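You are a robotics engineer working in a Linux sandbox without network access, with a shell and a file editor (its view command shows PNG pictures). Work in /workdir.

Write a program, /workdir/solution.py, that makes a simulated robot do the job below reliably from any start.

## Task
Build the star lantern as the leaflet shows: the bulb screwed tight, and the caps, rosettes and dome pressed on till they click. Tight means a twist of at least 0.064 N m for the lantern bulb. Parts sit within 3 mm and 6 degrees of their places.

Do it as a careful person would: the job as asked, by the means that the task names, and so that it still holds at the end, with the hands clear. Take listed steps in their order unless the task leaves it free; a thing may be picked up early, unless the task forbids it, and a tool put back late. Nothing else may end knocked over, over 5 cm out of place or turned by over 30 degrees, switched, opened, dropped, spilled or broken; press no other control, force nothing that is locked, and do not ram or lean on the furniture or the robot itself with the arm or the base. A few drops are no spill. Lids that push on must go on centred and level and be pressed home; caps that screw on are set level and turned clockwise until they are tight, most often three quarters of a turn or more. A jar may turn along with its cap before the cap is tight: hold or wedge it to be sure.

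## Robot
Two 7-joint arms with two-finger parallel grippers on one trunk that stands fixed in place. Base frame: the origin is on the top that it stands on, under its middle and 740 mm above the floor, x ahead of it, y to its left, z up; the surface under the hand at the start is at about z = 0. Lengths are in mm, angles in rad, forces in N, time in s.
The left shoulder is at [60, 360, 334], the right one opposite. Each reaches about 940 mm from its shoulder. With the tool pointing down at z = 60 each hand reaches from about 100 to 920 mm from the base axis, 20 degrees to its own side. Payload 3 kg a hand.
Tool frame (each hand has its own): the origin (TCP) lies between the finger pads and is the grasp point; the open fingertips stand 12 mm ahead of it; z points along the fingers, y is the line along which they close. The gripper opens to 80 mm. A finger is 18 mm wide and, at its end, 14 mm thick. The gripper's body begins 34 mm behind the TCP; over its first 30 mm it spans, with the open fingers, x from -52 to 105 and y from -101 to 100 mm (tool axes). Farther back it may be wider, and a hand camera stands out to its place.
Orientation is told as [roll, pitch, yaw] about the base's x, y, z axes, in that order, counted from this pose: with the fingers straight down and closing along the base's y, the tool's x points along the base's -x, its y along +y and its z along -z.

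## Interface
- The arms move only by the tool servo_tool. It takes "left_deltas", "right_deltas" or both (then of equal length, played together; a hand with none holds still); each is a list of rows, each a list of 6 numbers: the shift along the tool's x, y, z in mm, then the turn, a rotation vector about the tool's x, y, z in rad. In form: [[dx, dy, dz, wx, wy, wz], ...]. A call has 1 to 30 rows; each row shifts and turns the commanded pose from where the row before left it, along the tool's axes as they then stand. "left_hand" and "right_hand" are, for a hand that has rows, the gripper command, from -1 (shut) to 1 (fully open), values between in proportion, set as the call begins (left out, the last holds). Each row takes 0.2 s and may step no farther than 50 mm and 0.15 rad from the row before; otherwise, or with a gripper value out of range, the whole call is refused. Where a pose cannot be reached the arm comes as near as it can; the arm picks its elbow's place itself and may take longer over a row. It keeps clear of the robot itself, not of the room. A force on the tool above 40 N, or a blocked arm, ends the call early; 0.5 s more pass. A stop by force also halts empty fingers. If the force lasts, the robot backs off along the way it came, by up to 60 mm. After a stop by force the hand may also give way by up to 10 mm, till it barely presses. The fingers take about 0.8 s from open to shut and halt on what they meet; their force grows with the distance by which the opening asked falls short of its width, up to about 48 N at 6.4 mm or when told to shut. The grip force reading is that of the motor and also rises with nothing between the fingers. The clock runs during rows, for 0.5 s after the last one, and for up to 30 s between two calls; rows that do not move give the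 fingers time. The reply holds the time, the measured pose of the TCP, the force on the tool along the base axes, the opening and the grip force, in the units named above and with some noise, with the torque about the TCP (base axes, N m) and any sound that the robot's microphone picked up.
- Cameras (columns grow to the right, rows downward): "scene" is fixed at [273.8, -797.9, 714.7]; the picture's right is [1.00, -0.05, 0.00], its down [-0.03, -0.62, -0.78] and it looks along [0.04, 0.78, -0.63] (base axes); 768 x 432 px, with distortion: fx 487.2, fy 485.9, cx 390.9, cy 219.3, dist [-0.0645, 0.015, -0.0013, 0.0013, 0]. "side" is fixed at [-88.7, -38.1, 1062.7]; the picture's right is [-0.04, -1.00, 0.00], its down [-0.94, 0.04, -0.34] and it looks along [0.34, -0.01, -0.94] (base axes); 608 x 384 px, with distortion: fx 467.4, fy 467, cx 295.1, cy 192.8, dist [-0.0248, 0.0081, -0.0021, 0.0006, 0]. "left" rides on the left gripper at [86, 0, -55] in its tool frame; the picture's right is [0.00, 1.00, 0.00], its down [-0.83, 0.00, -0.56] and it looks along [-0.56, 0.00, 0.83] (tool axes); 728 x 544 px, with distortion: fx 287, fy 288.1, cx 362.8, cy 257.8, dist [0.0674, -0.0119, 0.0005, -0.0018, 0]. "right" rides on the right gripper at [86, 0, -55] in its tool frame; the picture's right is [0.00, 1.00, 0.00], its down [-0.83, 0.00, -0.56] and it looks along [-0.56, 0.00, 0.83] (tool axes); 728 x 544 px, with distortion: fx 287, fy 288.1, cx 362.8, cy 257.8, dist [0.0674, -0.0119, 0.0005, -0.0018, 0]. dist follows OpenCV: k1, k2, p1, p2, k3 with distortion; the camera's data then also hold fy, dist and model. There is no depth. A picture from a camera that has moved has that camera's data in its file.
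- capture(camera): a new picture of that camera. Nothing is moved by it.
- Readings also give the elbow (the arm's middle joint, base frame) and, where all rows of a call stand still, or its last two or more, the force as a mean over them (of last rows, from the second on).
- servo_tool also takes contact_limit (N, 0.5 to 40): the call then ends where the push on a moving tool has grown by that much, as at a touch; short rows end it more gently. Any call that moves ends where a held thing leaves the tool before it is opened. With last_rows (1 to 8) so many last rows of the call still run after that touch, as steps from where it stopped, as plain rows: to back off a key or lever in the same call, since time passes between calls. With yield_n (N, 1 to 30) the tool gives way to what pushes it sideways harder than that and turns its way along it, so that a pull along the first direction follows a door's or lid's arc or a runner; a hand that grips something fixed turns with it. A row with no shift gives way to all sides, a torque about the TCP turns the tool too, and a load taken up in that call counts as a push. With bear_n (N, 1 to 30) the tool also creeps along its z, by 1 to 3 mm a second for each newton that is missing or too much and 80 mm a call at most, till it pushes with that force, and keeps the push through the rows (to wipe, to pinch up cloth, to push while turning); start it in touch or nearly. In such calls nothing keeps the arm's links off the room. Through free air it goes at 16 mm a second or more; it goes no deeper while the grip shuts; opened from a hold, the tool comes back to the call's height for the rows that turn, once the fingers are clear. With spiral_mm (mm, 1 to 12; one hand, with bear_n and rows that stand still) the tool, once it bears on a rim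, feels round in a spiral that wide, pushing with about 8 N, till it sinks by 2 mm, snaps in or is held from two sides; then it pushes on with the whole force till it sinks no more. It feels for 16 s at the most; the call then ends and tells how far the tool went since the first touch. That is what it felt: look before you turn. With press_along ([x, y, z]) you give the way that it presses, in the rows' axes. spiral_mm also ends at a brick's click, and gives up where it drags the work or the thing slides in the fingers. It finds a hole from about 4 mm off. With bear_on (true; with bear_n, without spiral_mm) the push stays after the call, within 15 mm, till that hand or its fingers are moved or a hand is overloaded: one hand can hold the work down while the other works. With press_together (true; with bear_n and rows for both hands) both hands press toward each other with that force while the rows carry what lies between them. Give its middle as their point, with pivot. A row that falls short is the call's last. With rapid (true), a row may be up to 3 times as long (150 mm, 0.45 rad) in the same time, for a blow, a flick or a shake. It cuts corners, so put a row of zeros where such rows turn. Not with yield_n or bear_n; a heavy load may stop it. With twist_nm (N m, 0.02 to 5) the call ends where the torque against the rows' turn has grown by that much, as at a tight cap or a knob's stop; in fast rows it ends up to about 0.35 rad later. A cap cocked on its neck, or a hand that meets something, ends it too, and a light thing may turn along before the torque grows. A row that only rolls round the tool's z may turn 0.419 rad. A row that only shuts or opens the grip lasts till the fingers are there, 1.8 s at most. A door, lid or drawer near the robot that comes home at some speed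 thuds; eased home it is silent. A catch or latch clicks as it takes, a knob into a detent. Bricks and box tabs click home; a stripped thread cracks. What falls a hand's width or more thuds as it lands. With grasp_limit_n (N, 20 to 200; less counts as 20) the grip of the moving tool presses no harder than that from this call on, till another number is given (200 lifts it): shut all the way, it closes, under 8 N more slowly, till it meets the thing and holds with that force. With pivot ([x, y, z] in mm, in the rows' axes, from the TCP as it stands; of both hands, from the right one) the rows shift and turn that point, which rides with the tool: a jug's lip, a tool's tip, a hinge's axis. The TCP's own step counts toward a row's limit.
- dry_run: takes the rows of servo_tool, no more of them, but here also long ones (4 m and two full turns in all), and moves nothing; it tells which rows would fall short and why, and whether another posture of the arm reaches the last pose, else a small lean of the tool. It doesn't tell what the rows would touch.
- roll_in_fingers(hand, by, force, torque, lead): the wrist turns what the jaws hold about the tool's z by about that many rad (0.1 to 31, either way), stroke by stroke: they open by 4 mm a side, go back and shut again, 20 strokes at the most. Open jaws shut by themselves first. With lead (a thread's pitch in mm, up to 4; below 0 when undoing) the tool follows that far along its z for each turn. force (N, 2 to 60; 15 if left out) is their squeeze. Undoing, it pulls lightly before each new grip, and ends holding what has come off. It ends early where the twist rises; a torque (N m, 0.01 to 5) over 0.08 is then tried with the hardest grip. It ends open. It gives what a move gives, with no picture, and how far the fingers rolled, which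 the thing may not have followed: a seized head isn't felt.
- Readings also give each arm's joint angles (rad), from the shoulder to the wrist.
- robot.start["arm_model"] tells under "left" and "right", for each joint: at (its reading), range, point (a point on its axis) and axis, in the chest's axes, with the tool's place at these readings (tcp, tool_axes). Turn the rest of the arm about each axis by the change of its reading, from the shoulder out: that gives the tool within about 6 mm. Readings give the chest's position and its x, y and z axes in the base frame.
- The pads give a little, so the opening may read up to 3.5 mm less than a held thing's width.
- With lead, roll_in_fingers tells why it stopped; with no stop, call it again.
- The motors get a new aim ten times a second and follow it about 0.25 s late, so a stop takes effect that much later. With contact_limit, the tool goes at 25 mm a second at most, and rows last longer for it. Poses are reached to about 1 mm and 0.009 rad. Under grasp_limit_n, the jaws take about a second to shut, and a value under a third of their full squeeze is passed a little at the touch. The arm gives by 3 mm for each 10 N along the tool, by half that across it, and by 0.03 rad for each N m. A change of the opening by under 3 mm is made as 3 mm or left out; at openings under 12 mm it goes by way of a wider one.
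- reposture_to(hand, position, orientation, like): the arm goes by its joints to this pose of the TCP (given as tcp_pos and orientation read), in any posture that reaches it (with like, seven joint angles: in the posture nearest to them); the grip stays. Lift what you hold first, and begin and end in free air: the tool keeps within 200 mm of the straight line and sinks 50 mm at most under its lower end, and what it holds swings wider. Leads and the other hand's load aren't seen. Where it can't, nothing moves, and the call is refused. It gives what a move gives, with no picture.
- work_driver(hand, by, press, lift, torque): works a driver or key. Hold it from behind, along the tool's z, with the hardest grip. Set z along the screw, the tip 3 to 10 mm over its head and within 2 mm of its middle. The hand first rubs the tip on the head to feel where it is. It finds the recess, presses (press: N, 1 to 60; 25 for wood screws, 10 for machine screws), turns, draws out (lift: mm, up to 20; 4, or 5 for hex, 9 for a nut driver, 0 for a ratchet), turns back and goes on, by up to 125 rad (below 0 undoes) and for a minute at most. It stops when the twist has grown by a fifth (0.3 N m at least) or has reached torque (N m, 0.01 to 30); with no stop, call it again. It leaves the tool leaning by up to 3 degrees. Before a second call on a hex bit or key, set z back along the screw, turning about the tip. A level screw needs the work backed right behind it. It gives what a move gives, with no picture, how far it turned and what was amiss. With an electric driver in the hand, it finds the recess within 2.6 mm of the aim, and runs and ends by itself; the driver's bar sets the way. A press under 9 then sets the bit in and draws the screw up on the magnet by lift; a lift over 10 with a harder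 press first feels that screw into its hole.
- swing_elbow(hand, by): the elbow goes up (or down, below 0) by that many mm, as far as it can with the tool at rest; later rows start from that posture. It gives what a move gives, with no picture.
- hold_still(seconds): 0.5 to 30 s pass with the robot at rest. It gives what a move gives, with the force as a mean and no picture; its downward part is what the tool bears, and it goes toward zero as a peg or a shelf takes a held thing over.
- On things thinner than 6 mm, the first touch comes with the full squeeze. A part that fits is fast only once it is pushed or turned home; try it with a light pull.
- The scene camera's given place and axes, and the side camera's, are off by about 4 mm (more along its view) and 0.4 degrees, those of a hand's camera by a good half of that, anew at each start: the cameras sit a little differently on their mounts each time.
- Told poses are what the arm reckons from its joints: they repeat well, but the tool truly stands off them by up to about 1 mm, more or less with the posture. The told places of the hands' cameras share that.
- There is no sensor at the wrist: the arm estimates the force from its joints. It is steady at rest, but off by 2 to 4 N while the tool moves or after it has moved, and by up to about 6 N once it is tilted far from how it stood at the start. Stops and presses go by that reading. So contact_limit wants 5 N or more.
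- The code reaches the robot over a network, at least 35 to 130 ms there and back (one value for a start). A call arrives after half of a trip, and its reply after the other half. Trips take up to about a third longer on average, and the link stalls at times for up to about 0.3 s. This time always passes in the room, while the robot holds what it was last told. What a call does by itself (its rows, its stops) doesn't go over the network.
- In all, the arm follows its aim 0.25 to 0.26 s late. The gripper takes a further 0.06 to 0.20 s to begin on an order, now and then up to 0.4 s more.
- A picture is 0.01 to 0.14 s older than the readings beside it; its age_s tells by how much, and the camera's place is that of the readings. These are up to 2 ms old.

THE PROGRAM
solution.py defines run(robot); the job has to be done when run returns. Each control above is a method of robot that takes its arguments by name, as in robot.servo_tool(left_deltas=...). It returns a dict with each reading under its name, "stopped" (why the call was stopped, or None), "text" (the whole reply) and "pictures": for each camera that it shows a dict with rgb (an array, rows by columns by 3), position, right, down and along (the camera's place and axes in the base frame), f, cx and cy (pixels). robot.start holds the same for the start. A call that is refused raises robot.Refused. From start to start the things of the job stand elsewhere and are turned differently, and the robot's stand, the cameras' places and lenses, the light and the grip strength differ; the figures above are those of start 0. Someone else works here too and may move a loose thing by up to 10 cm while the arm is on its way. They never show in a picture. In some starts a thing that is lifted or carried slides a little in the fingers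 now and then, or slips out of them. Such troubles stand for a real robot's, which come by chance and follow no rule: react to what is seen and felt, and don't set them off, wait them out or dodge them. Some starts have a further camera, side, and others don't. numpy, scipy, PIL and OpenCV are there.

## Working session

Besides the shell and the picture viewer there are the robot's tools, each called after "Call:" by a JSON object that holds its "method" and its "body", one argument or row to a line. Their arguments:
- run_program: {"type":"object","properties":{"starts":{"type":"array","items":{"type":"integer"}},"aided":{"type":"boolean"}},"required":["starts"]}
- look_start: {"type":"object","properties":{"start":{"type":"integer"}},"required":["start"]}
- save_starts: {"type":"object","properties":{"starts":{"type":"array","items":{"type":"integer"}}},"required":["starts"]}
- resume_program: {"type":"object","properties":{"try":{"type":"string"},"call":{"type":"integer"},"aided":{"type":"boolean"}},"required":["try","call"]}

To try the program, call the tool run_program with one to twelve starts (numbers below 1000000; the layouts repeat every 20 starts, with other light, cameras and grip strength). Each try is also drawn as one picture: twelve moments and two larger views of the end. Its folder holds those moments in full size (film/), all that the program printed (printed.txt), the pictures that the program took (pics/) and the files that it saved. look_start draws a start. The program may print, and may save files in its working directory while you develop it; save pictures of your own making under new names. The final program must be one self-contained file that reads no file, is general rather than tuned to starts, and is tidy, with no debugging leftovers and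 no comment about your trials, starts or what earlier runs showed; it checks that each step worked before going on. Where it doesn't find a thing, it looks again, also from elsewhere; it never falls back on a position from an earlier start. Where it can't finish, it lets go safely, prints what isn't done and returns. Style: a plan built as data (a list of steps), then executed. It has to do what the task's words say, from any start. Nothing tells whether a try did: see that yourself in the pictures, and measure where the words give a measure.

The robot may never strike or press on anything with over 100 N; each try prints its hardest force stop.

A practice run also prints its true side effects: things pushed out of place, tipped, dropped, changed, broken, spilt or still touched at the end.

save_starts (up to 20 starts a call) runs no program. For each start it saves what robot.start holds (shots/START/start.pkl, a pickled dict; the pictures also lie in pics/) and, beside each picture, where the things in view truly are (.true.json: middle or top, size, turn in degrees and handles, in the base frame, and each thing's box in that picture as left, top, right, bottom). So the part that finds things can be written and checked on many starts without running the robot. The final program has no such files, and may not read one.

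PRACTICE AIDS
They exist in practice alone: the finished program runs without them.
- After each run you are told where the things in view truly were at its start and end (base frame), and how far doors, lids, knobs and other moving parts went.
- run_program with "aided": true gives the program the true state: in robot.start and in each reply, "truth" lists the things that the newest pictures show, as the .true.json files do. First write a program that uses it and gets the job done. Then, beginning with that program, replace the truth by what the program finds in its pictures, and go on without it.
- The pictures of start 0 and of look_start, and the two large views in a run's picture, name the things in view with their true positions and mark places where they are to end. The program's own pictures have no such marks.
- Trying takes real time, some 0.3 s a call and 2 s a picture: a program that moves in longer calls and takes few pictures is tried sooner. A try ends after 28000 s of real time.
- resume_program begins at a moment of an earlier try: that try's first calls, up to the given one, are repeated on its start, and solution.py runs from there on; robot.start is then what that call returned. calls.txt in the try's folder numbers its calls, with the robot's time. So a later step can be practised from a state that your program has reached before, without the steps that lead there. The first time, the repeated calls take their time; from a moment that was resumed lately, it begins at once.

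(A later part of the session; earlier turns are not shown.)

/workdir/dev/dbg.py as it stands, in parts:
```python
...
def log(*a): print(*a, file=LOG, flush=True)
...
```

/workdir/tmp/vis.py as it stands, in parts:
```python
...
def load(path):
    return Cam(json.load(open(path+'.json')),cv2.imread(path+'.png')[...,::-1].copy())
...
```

View /workdir/tmp/a.png

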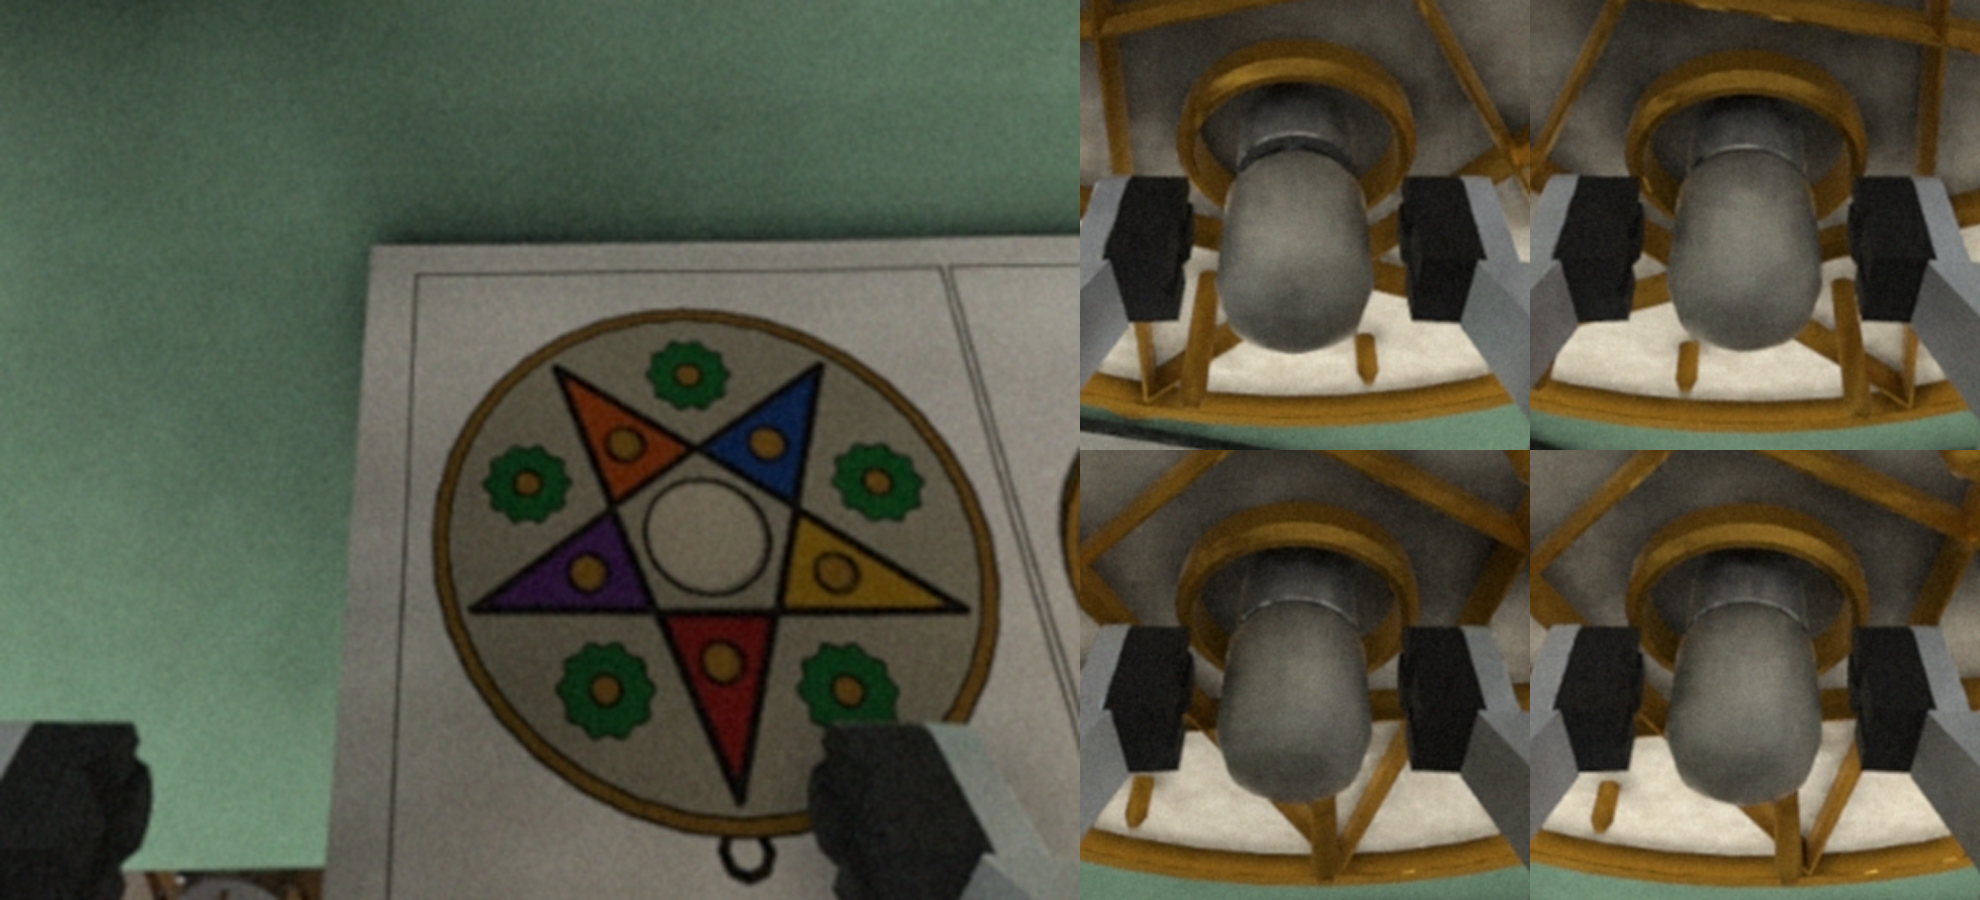

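```bash
cd /workdir && cat dev/core.py
```

```text
"""Builds the star lantern with two arms and their hand cameras.

Lengths are in mm and angles in rad. A pose is a 4 x 4 matrix. An aim is where a
hand is sent: (x, y, z, yaw, lean), lean being a turn about the line along which
the fingers close that lifts the camera's side of the hand.
"""
from collections import namedtuple
from dataclasses import dataclass, field

import cv2
import numpy as np
from numpy.linalg import inv, norm
from scipy.spatial.transform import Rotation

TURN = 2 * np.pi


class Setback(Exception):
    """An attempt went wrong and may be made again."""


# --------------------------------------------------------------------------- geometry

def make_pose(place=(0, 0, 0), turn=(0, 0, 0)):
    pose = np.eye(4)
    pose[:3, :3] = Rotation.from_rotvec(turn).as_matrix()
    pose[:3, 3] = place
    return pose


def upright(x, y, z, yaw=0.0):
    return make_pose((x, y, z), (0, 0, yaw))


def aim_pose(aim):
    return upright(*aim[:4]) @ make_pose(turn=(0, aim[4] + np.pi, 0))


def apply(pose, points):
    return points @ pose[:3, :3].T + pose[:3, 3]


def yaw_of(pose):
    return np.arctan2(pose[1, 0], pose[0, 0])


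def wrap(angle, period=TURN):
    return (angle + period / 2) % period - period / 2


def polar(radius, angle):
    return np.stack([radius * np.cos(angle), radius * np.sin(angle)], -1)


def lathe(profile, at=(0, 0), sides=24):
    angles = np.arange(sides) * TURN / sides
    return np.vstack([np.c_[polar(r, angles) + at, np.full(sides, z)] for r, z in profile])


def prism(corners, bottom, top):
    return np.array([[x, y, z] for z in (bottom, top) for x, y in corners], float)


def hoop(section, pieces):
    return [np.array([[*polar(r, TURN * (k + end) / pieces), z] for r, z in section for end in (0, 1)])
            for k in range(pieces)]


# --------------------------------------------------------------------------- shapes
# A shape is a list of convex solids, each (corner points, paint).

BARE, FLOOR, BRASS, WHITE, GREEN, RED, ORANGE, YELLOW, BLUE, PURPLE, UNSEEN = range(11)

# Weights of red, green and blue under which a paint stands out from what lies around it.
PAINT_KEYS = {BRASS: (1, 0, -1), WHITE: (2, -2, 0), GREEN: (-1, 1, 0), RED: (1, -.5, -.5),
              ORANGE: (1, 0, -1), YELLOW: (.5, .5, -1), BLUE: (-1, 0, 1), PURPLE: (.3, -1, .7)}

TRAY_Z, FLOOR_Z = 4.0, 14.5
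STAR_RADIUS, TALL_PEG_RADIUS, SHORT_PEG_RADIUS = 115.5, 57.9, 85.9


def frame_shape():
    """The frame about its middle, with x toward the hanging loop."""
    solids = [(lathe([(120, FLOOR_Z)], sides=40), FLOOR), (lathe([(12, FLOOR_Z), (12, 27)]), UNSEEN)]
    brass = hoop([(118.8, FLOOR_Z), (124.4, 20.7), (125.8, 20), (125.8, 10.7)], 60)
    brass += hoop([(20.1, FLOOR_Z), (20.1, 22.7), (21.3, 22.7), (23.6, 20.4), (23.6, FLOOR_Z)], 24)
    for k in range(5):
        first, last = polar(STAR_RADIUS, k * TURN / 5), polar(STAR_RADIUS, (k + 2) * TURN / 5)
        across = (first + last) / norm(first + last)
        knots = np.linspace(first, last, 6)
        section = ((1.3, FLOOR_Z), (1.3, 18.4), (.4, 21))
        brass += [np.array([[*(end + side * half * across), z] for end in knots[j:j + 2]
                            for side in (1, -1) for half, z in section]) for j in range(5)]
        for radius, angle, top in ((TALL_PEG_RADIUS, k, 43), (SHORT_PEG_RADIUS, k + .5, 24.9)):
            brass.append(lathe([(2.8, FLOOR_Z), (2.8, top - 2.3), (1.6, top)],
                               polar(radius, angle * TURN / 5), 12))
    return solids + [(points, BRASS) for points in brass]


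def point_shape(paint):
    """A star point about the foot of its hole, with x toward its tip."""
    return [(prism([(48.7, 0), (-19.5, 22.8), (-19.5, -22.8)], 0, 6.9), paint),
            (lathe([(10.1, 6.9), (10.1, 20.1)]), paint)]


def rosette_shape():
    """A rosette about the middle of its foot, with x toward a lobe."""
    lobe = ((0, 0), (17.7, -1), (20, -.28), (20.7, 0), (20, .28), (17.7, 1))
    lobes = [prism([polar(r, (k + share / 2) * TURN / 10) for r, share in lobe], 0, 16) for k in range(10)]
    return [(points, GREEN) for points in lobes] + [(lathe([(6.9, 16), (6.4, 18.2)]), BRASS)]


def finger_shape(opening):
    """What the hand hides from its own camera, in the tool frame."""
    solids = [prism([(x, y) for x in (-20, 22) for y in (-100, 100)], -42, -35)]
    for side in (1, -1):
        solids.append(prism([(x, side * (opening / 2 + y)) for x in (-10.5, 10.5) for y in (-1.5, 16)], -11, 13))
        solids.append(np.array([(x, side * (opening / 2 + y), z) for x in (-12, 12)
                                for y, z in ((0, -10), (17, 0), (0, -40), (29, -30), (29, -40))]))
    return [(points, UNSEEN) for points in solids]


def placed(shape, pose):
    return [(apply(pose, points), paint) for points, paint in shape]


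FRAME = frame_shape()
CAP = [(lathe([(7.8, 0), (7.8, 12.9), (6.9, 15), (3, 17)]), BRASS)]
BULB = [(lathe([(11.4, 13.4), (12.6, 15.2), (12.6, 30.4), (10, 35.7)]), WHITE)]
DOME = [(lathe([(27.6, 0), (27.6, 44.8), (20, 49), (8, 52)], sides=36), WHITE)]
ROSETTE = rosette_shape()


# --------------------------------------------------------------------------- pictures

class View:
    """An undistorted picture with its camera's pose and the solids that hide parts of it."""

    def __init__(self, picture, mount, hidden=()):
        self.focal = np.array([picture["f"], picture.get("fy", picture["f"])])
        self.centre = np.array([picture["cx"], picture["cy"]])
        height, width = picture["rgb"].shape[:2]
        lens = np.eye(3)
        lens[[0, 1], [0, 1]], lens[:2, 2] = self.focal, self.centre
        bend = np.array(picture.get("dist", np.zeros(5)), float)
        cols, rows = cv2.initUndistortRectifyMap(lens, bend, None, lens, (width, height), cv2.CV_32FC1)
        straight = cv2.remap(picture["rgb"].astype(np.float32), cols, rows, cv2.INTER_CUBIC)
        self.rgb = cv2.GaussianBlur(straight.clip(0, 255), (0, 0), .7)
        self.valid = (cols > 3) & (cols < width - 4) & (rows > 3) & (rows < height - 4)
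        axes = np.transpose([picture["right"], picture["down"], picture["along"]])
        self.told = make_pose(picture["position"], Rotation.from_matrix(axes).as_rotvec())
        self.pose = self.told @ mount
        self.hidden = list(hidden)

    def pixels(self, seen):
        """Pixels of points given in the camera's frame."""
        return seen[:, :2] / np.maximum(seen[:, 2:], 1e-3) * self.focal + self.centre

    def paint(self, solids):
        """Draws solids, the lowest first. Returns the paint at each pixel and each solid's outline."""
        solids = list(solids)
        order = sorted(range(len(solids)), key=lambda k: solids[k][0][:, 2].max())
        solids += self.hidden
        order += range(len(order), len(solids))
        canvas, outlines, to_camera = np.zeros(self.valid.shape, np.uint8), {}, inv(self.pose)
        for k in order:
            seen = apply(to_camera, solids[k][0])
            if seen[:, 2].min() > 10:
                corners = self.pixels(seen)
                outlines[k] = cv2.convexHull(corners.astype(np.float32), returnPoints=False)[:, 0]
                cv2.fillConvexPoly(canvas, np.round(corners[outlines[k]] * 16).astype(np.int32), solids[k][1], 8, 4)
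        canvas[~self.valid] = UNSEEN
        return canvas, outlines


def read_at(image, pixels, method=cv2.INTER_LINEAR, outside=0):
    pixels = pixels.astype(np.float32)
    return cv2.remap(image, pixels[..., 0], pixels[..., 1], method, borderValue=outside)


def outline_samples(view, shape, pose, others, spacing=4):
    """Points of the shape's visible outline: their place on the shape, pixel, outward normal and paint."""
    canvas, outlines = view.paint(placed(shape, pose) + list(others))
    to_camera, rows = inv(view.pose) @ pose, [np.zeros((0, 6))]
    for k, (points, paint) in enumerate(shape):
        if k in outlines and paint in PAINT_KEYS:
            corners = points[np.r_[outlines[k], outlines[k][0]]]
            sides = np.diff(view.pixels(apply(to_camera, corners)), axis=0)
            lengths = norm(sides, axis=1) + 1e-9
            ends = np.r_[0, np.cumsum(lengths)]
            stations = np.arange(spacing / 2, ends[-1], max(spacing, ends[-1] / 400))
            side = np.searchsorted(ends, stations) - 1
            spots = np.transpose([np.interp(stations, ends, axis) for axis in corners.T])
            normals = sides[side, ::-1] * (1, -1) / lengths[side, None]
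            rows.append(np.c_[spots, normals, np.full(len(side), paint)])
    rows = np.vstack(rows)
    spots, normals, paints = rows[:, :3], rows[:, 3:5], rows[:, 5].astype(int)
    pixels = view.pixels(apply(to_camera, spots))
    if len(rows):
        probes = pixels[:, None] + normals[:, None] * np.array([-.8, 1.8, 3])[:, None]
        drawn = read_at(canvas, probes, cv2.INTER_NEAREST, UNSEEN)
        inside, beyond = drawn[:, 0], drawn[:, 1:]
        plain = (beyond == BARE) | (beyond == FLOOR) & (paints != WHITE)[:, None]
        keep = (inside == paints) & (plain | (beyond == GREEN) & (paints == BRASS)[:, None]).all(1)
        spots, pixels, normals, paints = spots[keep], pixels[keep], normals[keep], paints[keep]
    return spots, pixels, normals, paints


def edge_offsets(view, pixels, normals, paints, reach):
    """How far outward of each sample its paint ends in the picture (pixels), and where that was found."""
    steps = np.arange(-reach - 1, reach + 1.01, .5)
    colours = read_at(view.rgb, pixels[:, None] + normals[:, None] * steps[:, None])
    light = colours.sum(2) + 45
    key = (colours * np.array([PAINT_KEYS[paint] for paint in paints])[:, None]).sum(2) / light
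    key += (paints == WHITE)[:, None] * np.log(light) / 3
    fall, steps = key[:, :-2] - key[:, 2:], steps[1:-1]
    score = fall.clip(0) * norm(colours[:, :-2] - colours[:, 2:], axis=2)
    peak = np.argmax((score * np.exp(-.5 * (steps / reach) ** 2))[:, 1:-1], 1) + 1
    each = np.arange(len(peak))
    before, at, after = score[each, peak - 1], score[each, peak], score[each, peak + 1]
    found = (at >= before) & (at >= after) & (fall[each, peak] > .012)
    return steps[peak] + .25 * (before - after) / np.minimum(before - 2 * at + after, -1e-9), found


Fit = namedtuple("Fit", "pose mount matched share")


def fit(views, shape, pose, slack, others=(), reaches=(9, 6, 4, 3, 3), mount_slack=np.zeros(6)):
    """Moves a shape until its outline lies on the edges in the pictures.

    slack tells how far the shape may be off along and about its own axes, and mount_slack
    the same for the camera on its hand. Returns the pose, the camera's correction, and the
    number and share of outline samples that lie on an edge.
    """
    slack = np.maximum(np.r_[slack, mount_slack], 1e-6)
    mount, moved, matched, total = inv(views[0].told) @ views[0].pose, np.zeros(12), 0, 0
    for reach in reaches:
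        slopes, misses, total = [np.zeros((0, 12))], [np.zeros(0)], 0
        for view in views:
            spots, pixels, normals, paints = outline_samples(view, shape, pose, others)
            total += len(spots)
            if len(spots):
                offsets, found = edge_offsets(view, pixels, normals, paints, reach)
                to_camera = inv(view.pose) @ pose
                seen, gain = apply(to_camera, spots), normals * view.focal
                pull = np.c_[gain, -(gain * seen[:, :2]).sum(1) / seen[:, 2]] / seen[:, 2:]
                own = pull @ to_camera[:3, :3]
                slopes.append(np.c_[own, np.cross(spots, own), -pull, -np.cross(seen, pull)][found] * slack)
                misses.append(offsets[found])
        slopes, misses, step = np.vstack(slopes), np.concatenate(misses), np.zeros(12)
        for softness in (reach, reach / 2, reach / 4, reach / 4):
            weighted = slopes.T * (.5 / (1 + ((misses - slopes @ step) / softness) ** 2))
            step = np.linalg.solve(weighted @ slopes + np.eye(12), weighted @ misses - moved)
        matched = int((np.abs(misses - slopes @ step) < 1.5).sum())
        moved, step = moved + step, step * slack
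        pose, mount = pose @ make_pose(step[:3], step[3:6]), mount @ make_pose(step[6:9], step[9:])
        for view in views:
            view.pose = view.told @ mount
    return Fit(pose, mount, matched, matched / max(total, 1))


# --------------------------------------------------------------------------- arms

class Arm:
    """One arm with its gripper and camera."""

    def __init__(self, robot, side):
        self.robot, self.side = robot, side
        self.sign = 1 if side == "left" else -1
        self.base = np.array(robot.start["arm_model"][side]["point"][0][:2])
        self.mount = np.eye(4)
        self.aim = np.zeros(5)
        self.sounds = ""
        self.read(robot.start)

    def read(self, reply):
        side = self.side
        self.reply = reply
        self.pose = make_pose(reply[side + "_tcp_pos"])
        self.pose[:3, :3] = Rotation.from_euler("xyz", reply[side + "_orientation"]).as_matrix() * (-1, 1, -1)
        self.opening = reply[side + "_gripper_width"]
        self.force = np.array(reply[side + "_ft_force"])
        yaw = self.aim[3] + wrap(np.arctan2(-self.pose[0, 1], self.pose[1, 1]) - self.aim[3])
        self.aim = np.r_[self.pose[:3, 3], yaw, np.arctan2(self.pose[2, 0], -self.pose[2, 2])]
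        return reply

    def rows(self, aims, stride):
        """Rows for servo_tool that lead through the aims in straight lines."""
        rows, aim, pose = [], self.aim, self.pose
        for goal in np.array(aims, float):
            count = int(max(norm(goal[:3] - aim[:3]) / stride, norm(goal[3:] - aim[3:]) / .135)) + 1
            for between in np.linspace(aim, goal, count + 1)[1:]:
                step = inv(pose) @ aim_pose(between)
                rows.append([*map(float, step[:3, 3]), *map(float, Rotation.from_matrix(step[:3, :3]).as_rotvec())])
                pose = pose @ step
            aim = goal
        return rows

    def servo(self, rows, opening=None, **options):
        options[self.side + "_deltas"] = rows
        if opening is not None:
            options[self.side + "_hand"] = float(np.clip(opening / 40 - 1, -1, 1))
        return self.read(self.robot.servo_tool(**options))

    def move(self, *aims, stride=45, settle=1, **options):
        rows = self.rows(aims, stride) + [[0.0] * 6] * settle
        for first in range(0, len(rows), 15):
            if self.servo(rows[first:first + 15], **options)["stopped"]:
                break
        return self.reply

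    def grip(self, opening, **options):
        return self.servo([[0.0] * 6] * 2, opening, **options)

    def look(self):
        picture = self.robot.capture(camera=self.side)["pictures"][self.side]
        return View(picture, self.mount, placed(finger_shape(self.opening), self.pose))
```

```bash
cd /workdir && cat dev/dbg.py dev/exp1.py dev/exp1run.py tmp/mt.py && ls runs shots/0 shots/0/pics start0/pics
```

```text
# ---- development helpers
import pickle, re, time
LOG = open('log.txt', 'w')
np.set_printoptions(precision=2, suppress=True, linewidth=200)
def log(*a): print(*a, file=LOG, flush=True)
STD = ('time', 'left_', 'right_', 'chest', 'left joints', 'right joints')
def extra(rep): return ' | '.join(l for l in rep['text'].split('\n') if not l.startswith(STD))
_read = Arm.read
def read(self, reply):
    _read(self, reply)
    s = self.side
    log(f"  {reply['time']:.1f} {s[0]} {self.aim} w{self.opening} g{reply[s+'_finger_force']} F{self.force} T{np.array(reply[s+'_ft_torque'])} {extra(reply)}")
    return reply
Arm.read = read
def overlay(view, shape, pose, others=(), k=2):
    im = cv2.resize(view.rgb[..., ::-1].astype(np.uint8), None, fx=k, fy=k, interpolation=cv2.INTER_CUBIC)
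    for p in outline_samples(view, shape, pose, others)[1]:
        cv2.circle(im, tuple(int(v) for v in np.round(((p + .5) * k - .5) * 16)), 16, (255, 0, 255), -1, cv2.LINE_AA, 4)
    return im
def six(T): return np.r_[T[:3, 3], np.degrees(Rotation.from_matrix(T[:3, :3]).as_rotvec())]

def truth_frame(T):
    f=T[0]; a=np.radians(f['yaw']+90); return upright(*(np.array(f['centre'][:2])-polar(8.5,a)),0,a)
def calibrate(A,F):
    c=F[:2,3]; V=[]
    A.move([c[0]+60,c[1],250,0,.3],settle=2);V.append(A.look())
    for y in (0,-A.sign*1.3,-A.sign*2.6):
        A.move([*(c+polar(30,y)),110,y,0],settle=2);V.append(A.look())
    A.move([*c,110,0,0])
    r=fit(V,FRAME,F,(5,5,2,.003,.003,.1),reaches=(9,9,6,4,3,3),mount_slack=(3,3,3,.005,.005,.005))
    A.mount=r.mount; log('cal',six(r.pose),six(r.mount),r.matched,r.share); return r.pose
def see_frame(A,F,others=()):
    v=A.look(); r=fit([v],FRAME,F,(5,5,2,.004,.004,.05),others); log('frame',six(r.pose),r.matched,round(r.share,2)); return r.pose
def grasp(A,shape,P,yaw,h,op,**kw):
    x,y=P[:2,3]; V=[]
    A.move([*(P[:2,3]+polar(40,yaw)),100,yaw,0],opening=op,settle=2); V.append(A.look())
    r=fit(V,shape,P,(10,10,0,0,0,.2),reaches=(14,14,9,6,4,3,3)); P=r.pose; log('part',six(P),r.matched,round(r.share,2))
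    A.move([*P[:2,3],TRAY_Z+h+30,yaw,0],settle=2); V.append(A.look())
    r=fit(V,shape,P,(10,10,2,0,0,.2)); P=r.pose; log('part',six(P),r.matched,round(r.share,2))
    A.move([*P[:2,3],P[2,3]+h,yaw,0],stride=15)
    A.grip(0,**kw); A.grip(0)
    H=inv(A.pose)@P; log('expected',H[:3,3])
    A.move(A.aim+[0,0,40,0,0],settle=2); v=A.look()
    r=fit([v],shape,A.pose@H,(1.5,1.5,1.5,.02,.02,.1)); H=inv(A.pose)@r.pose; log('held',H[:3,3],six(r.pose)[3:],r.matched,round(r.share,2))
    cv2.imwrite(f'held{A.reply["time"]:.0f}.png',overlay(v,shape,r.pose))
    return H
def aim_for(seat,H,yaw,dz):
    off=aim_pose([0,0,0,yaw,0])[:3,:3]@H[:3,3]; return np.r_[seat[:3,3]-off+[0,0,dz],yaw,0]
def setup(robot):
    L,R=Arm(robot,'left'),Arm(robot,'right')
    for A in(L,R): A.move([*A.aim[:2],350,0,0])
    for A in(R,L): A.move([400,A.sign*480,320,0,0])
    return L,R
def run(robot):
    T=robot.start['truth']; F=truth_frame(T); L,R=setup(robot); c=lambda i:np.array(T[i]['centre'][:2])
    F=calibrate(R,F)
    R.move([F[0,3]+150,F[1,3]-130,180,0,0]); R.move([535,-177,115,0,0],contact_limit=8); R.look(); R.move([430,-200,150,0,0])
    P=upright(*(c(12)+c(15)-c(14)-polar(4,np.radians(T[6]['yaw']+90))),TRAY_Z)
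    H=grasp(R,BULB,P,0,26,45,grasp_limit_n=20)
    R.move([*R.aim[:2],110,0,0],[*F[:2,3],110,0,0],aim_for(F,H,0,35),settle=2)
    F=see_frame(R,F,placed(BULB,R.pose@H))
    R.move(aim_for(F,H,0,30),settle=2)
    R.move(aim_for(F,H,0,5),stride=3,contact_limit=6); R.look()
    for k in range(4):
        R.read(robot.roll_in_fingers(hand='right',by=9.0,force=10,torque=.075,lead=2.0)); F=see_frame(R,F)
    R.grip(50); R.move(R.aim+[0,0,30,0,0],settle=2); see_frame(R,F)
import sys,cv2,numpy as np
# usage: mt.py out cols scale files...
out,cols,sc=sys.argv[1],int(sys.argv[2]),float(sys.argv[3]); ims=[]
for f in sys.argv[4:]:
    im=cv2.imread(f); im=cv2.resize(im,None,fx=sc,fy=sc,interpolation=cv2.INTER_CUBIC if sc>1 else cv2.INTER_AREA)
    cv2.putText(im,f.split('/')[-1][:-4],(5,18),0,.55,(0,0,255),2); ims.append(im)
h=max(i.shape[0] for i in ims);w=max(i.shape[1] for i in ims)
ims=[cv2.copyMakeBorder(i,0,h-i.shape[0],0,w-i.shape[1],0) for i in ims]
while len(ims)%cols: ims.append(ims[0]*0)
cv2.imwrite(out,np.vstack([np.hstack(ims[r:r+cols]) for r in range(0,len(ims),cols)]))
runs:
002_start0
003_start0
004_start0
005_start1
005_start3
005_start4
006_start1
007_start1

shots/0:
pics
start.pkl

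shots/0/pics:
000_left.json
000_left.png
000_left.true.json
000_right.json
000_right.png
000_right.true.json
000_scene.json
000_scene.png
000_scene.true.json
000_side.json
000_side.png
000_side.true.json

start0/pics:
000_left.json
000_left.png
000_right.json
000_right.png
000_scene.json
000_scene.png
000_side.json
000_side.png
```

View /workdir/start0/pics/000_side.png

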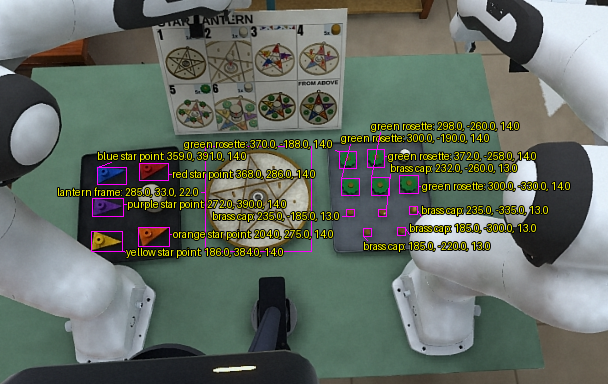

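```bash
cd /workdir && ls runs/005_start1/pics | head -80; python3 - <<'E'
import pickle,numpy as np
d=pickle.load(open('runs/005_start1/log.pkl','rb'))
for i,l in enumerate(d['log']): print(i,l[0],l[1],l[3][l[1]+'_tcp_pos'],l[3][l[1]+'_orientation'])
print(d['start'].keys())
print(d['start']['arm_model']['left'])
E
python3 tmp/mt.py tmp/a.png 2 1 runs/005_start1/pics/$(ls runs/005_start1/pics | grep png | sed -n 1p) runs/005_start1/pics/$(ls runs/005_start1/pics | grep png | sed -n 15p)
```

```text
000_left.json
000_left.png
000_right.json
000_right.png
000_scene.json
000_scene.png
000_side.json
000_side.png
006_left.json
006_left.png
008_left.json
008_left.png
010_left.json
010_left.png
013_left.json
013_left.png
015_left.json
015_left.png
017_left.json
017_left.png
020_left.json
020_left.png
022_left.json
022_left.png
030_left.json
030_left.png
032_left.json
032_left.png
036_left.json
036_left.png
038_left.json
038_left.png
042_left.json
042_left.png
046_left.json
046_left.png
049_right.json
049_right.png
052_right.json
052_right.png
054_right.json
054_right.png
056_right.json
056_right.png
059_right.json
059_right.png
061_right.json
061_right.png
064_right.json
064_right.png
066_right.json
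066_right.png
074_right.json
074_right.png
076_right.json
076_right.png
078_right.json
078_right.png
081_right.json
081_right.png
084_right.json
084_right.png
087_right.json
087_right.png
090_right.json
090_right.pngTraceback (most recent call last):
  File "<stdin>", line 3, in <module>
KeyError: 0
```

```bash
cd /workdir && python3 - <<'E'
import pickle,numpy as np
d=pickle.load(open('runs/005_start1/log.pkl','rb'))
for i,l in enumerate(d['log']): print(i,l['tag'],l['side'],l['rep'][l['side']+'_tcp_pos'],l['rep'][l['side']+'_orientation'])
print(d['start'].keys())
print(d['start']['arm_model']['left'])
E
python3 tmp/mt.py tmp/a.png 2 1 runs/005_start1/pics/006_left.png runs/005_start1/pics/049_right.png runs/005_start4/pics/006_left.png runs/005_start4/pics/049_right.png
```

```text
0 survey left [421.0, 280.9, 301.3] [0.001, 0.599, -0.002]
1 frame left [381.9, -37.0, 248.6] [0.0, 0.306, -0.002]
2 frame left [363.3, -34.8, 120.9] [0.0, -0.003, 0.003]
3 frame left [339.9, -72.2, 119.5] [0.002, 0.0, -1.101]
4 frame left [299.8, -68.4, 120.4] [-0.004, 0.002, -2.202]
5 frame left [282.8, -41.4, 120.2] [0.003, 0.005, -3.002]
6 frame left [322.6, -35.8, 69.6] [-0.007, 0.0, -1.499]
7 frame left [322.3, -36.0, 69.6] [-0.004, -0.005, 0.0]
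8 tray left [412.5, 228.0, 120.5] [0.0, -0.003, 0.005]
9 tray left [412.7, 246.4, 99.7] [0.0, -0.002, 0.801]
10 tray left [422.6, 344.1, 45.0] [0.0, 0.0, -0.002]
11 tray left [422.1, 344.0, 44.9] [-0.002, -0.002, 1.199]
12 tray left [357.2, 350.8, 90.1] [-0.005, 0.604, -0.002]
13 shut left [420.1, 400.0, 250.0] [-0.002, -0.002, 0.004]
14 survey right [420.5, -279.9, 299.8] [0.002, 0.604, -0.002]
15 frame right [383.4, -36.0, 249.9] [0.0, 0.3, 0.002]
16 frame right [362.6, -36.2, 119.3] [-0.005, -0.004, -0.006]
17 frame right [341.0, -1.1, 119.7] [0.004, 0.0, 1.103]
18 frame right [298.8, -3.6, 120.3] [-0.004, 0.0, 2.201]
19 frame right [283.4, -30.1, 120.3] [-0.003, 0.002, 2.998]
20 frame right [322.0, -36.8, 69.5] [0.002, -0.002, 1.505]
21 frame right [322.2, -36.1, 69.3] [-0.003, 0.0, -0.002]
22 tray right [418.6, -314.6, 120.4] [0.0, 0.001, 0.0]
23 tray right [420.0, -384.1, 100.1] [-0.002, 0.0, -0.806]
24 tray right [420.4, -384.1, 70.2] [-0.002, 0.003, 0.004]
25 tray right [420.3, -384.3, 70.1] [-0.005, -0.005, 0.897]
26 tray right [310.5, -329.4, 69.7] [0.005, 0.595, 0.403]
27 tray right [291.1, -328.7, 44.6] [0.0, 0.403, 0.4]
28 shut right [420.0, -399.4, 250.7] [-0.005, -0.002, 0.0]
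dict_keys(['stopped', 'text', 'time', 'left_tcp_pos', 'left_orientation', 'left_ft_force', 'left_ft_torque', 'left_gripper_width', 'left_finger_force', 'left_joint angles', 'left_elbow', 'right_tcp_pos', 'right_orientation', 'right_ft_force', 'right_ft_torque', 'right_gripper_width', 'right_finger_force', 'right_joint angles', 'right_elbow', 'chest position', 'chest axes', 'truth', 'pictures', 'arm_model'])
{'at': [0.56514, 0.2344, 0.06807, 1.886, -0.0171, 1.02137, 0.64071], 'range': [[-2.86234, 2.86234], [-1.72788, 1.72788], [-2.86234, 2.86234], [0.10472, 3.03687], [-2.86234, 2.86234], [-0.57596, 3.12414], [-3.64774, 2.07694]], 'point': [[60.0, 360.0, 0.0], [60.0, 360.0, 0.0], [122.0, 320.7, 307.4], [186.6, 273.1, 288.3], [484.6, 52.7, 158.3], [484.6, 52.7, 158.3], [555.1, 0.0, 51.3]], 'axis': [[0.0, 0.0, -1.0], [0.5355, 0.8445, 0.0], [-0.1961, 0.1243, -0.9727], [0.5901, 0.8072, -0.0158], [-0.6838, 0.5101, 0.5218], [0.5974, 0.802, -0.0012], [0.0004, 0.0012, 1.0]], 'slides': [False, False, False, False, False, False, False], 'tcp': [555.1, -0.1, -48.7], 'tool_axes': [[-1.0, -0.0005, 0.0004], [-0.0005, 1.0, -0.0012], [-0.0004, -0.0012, -1.0]]}
```

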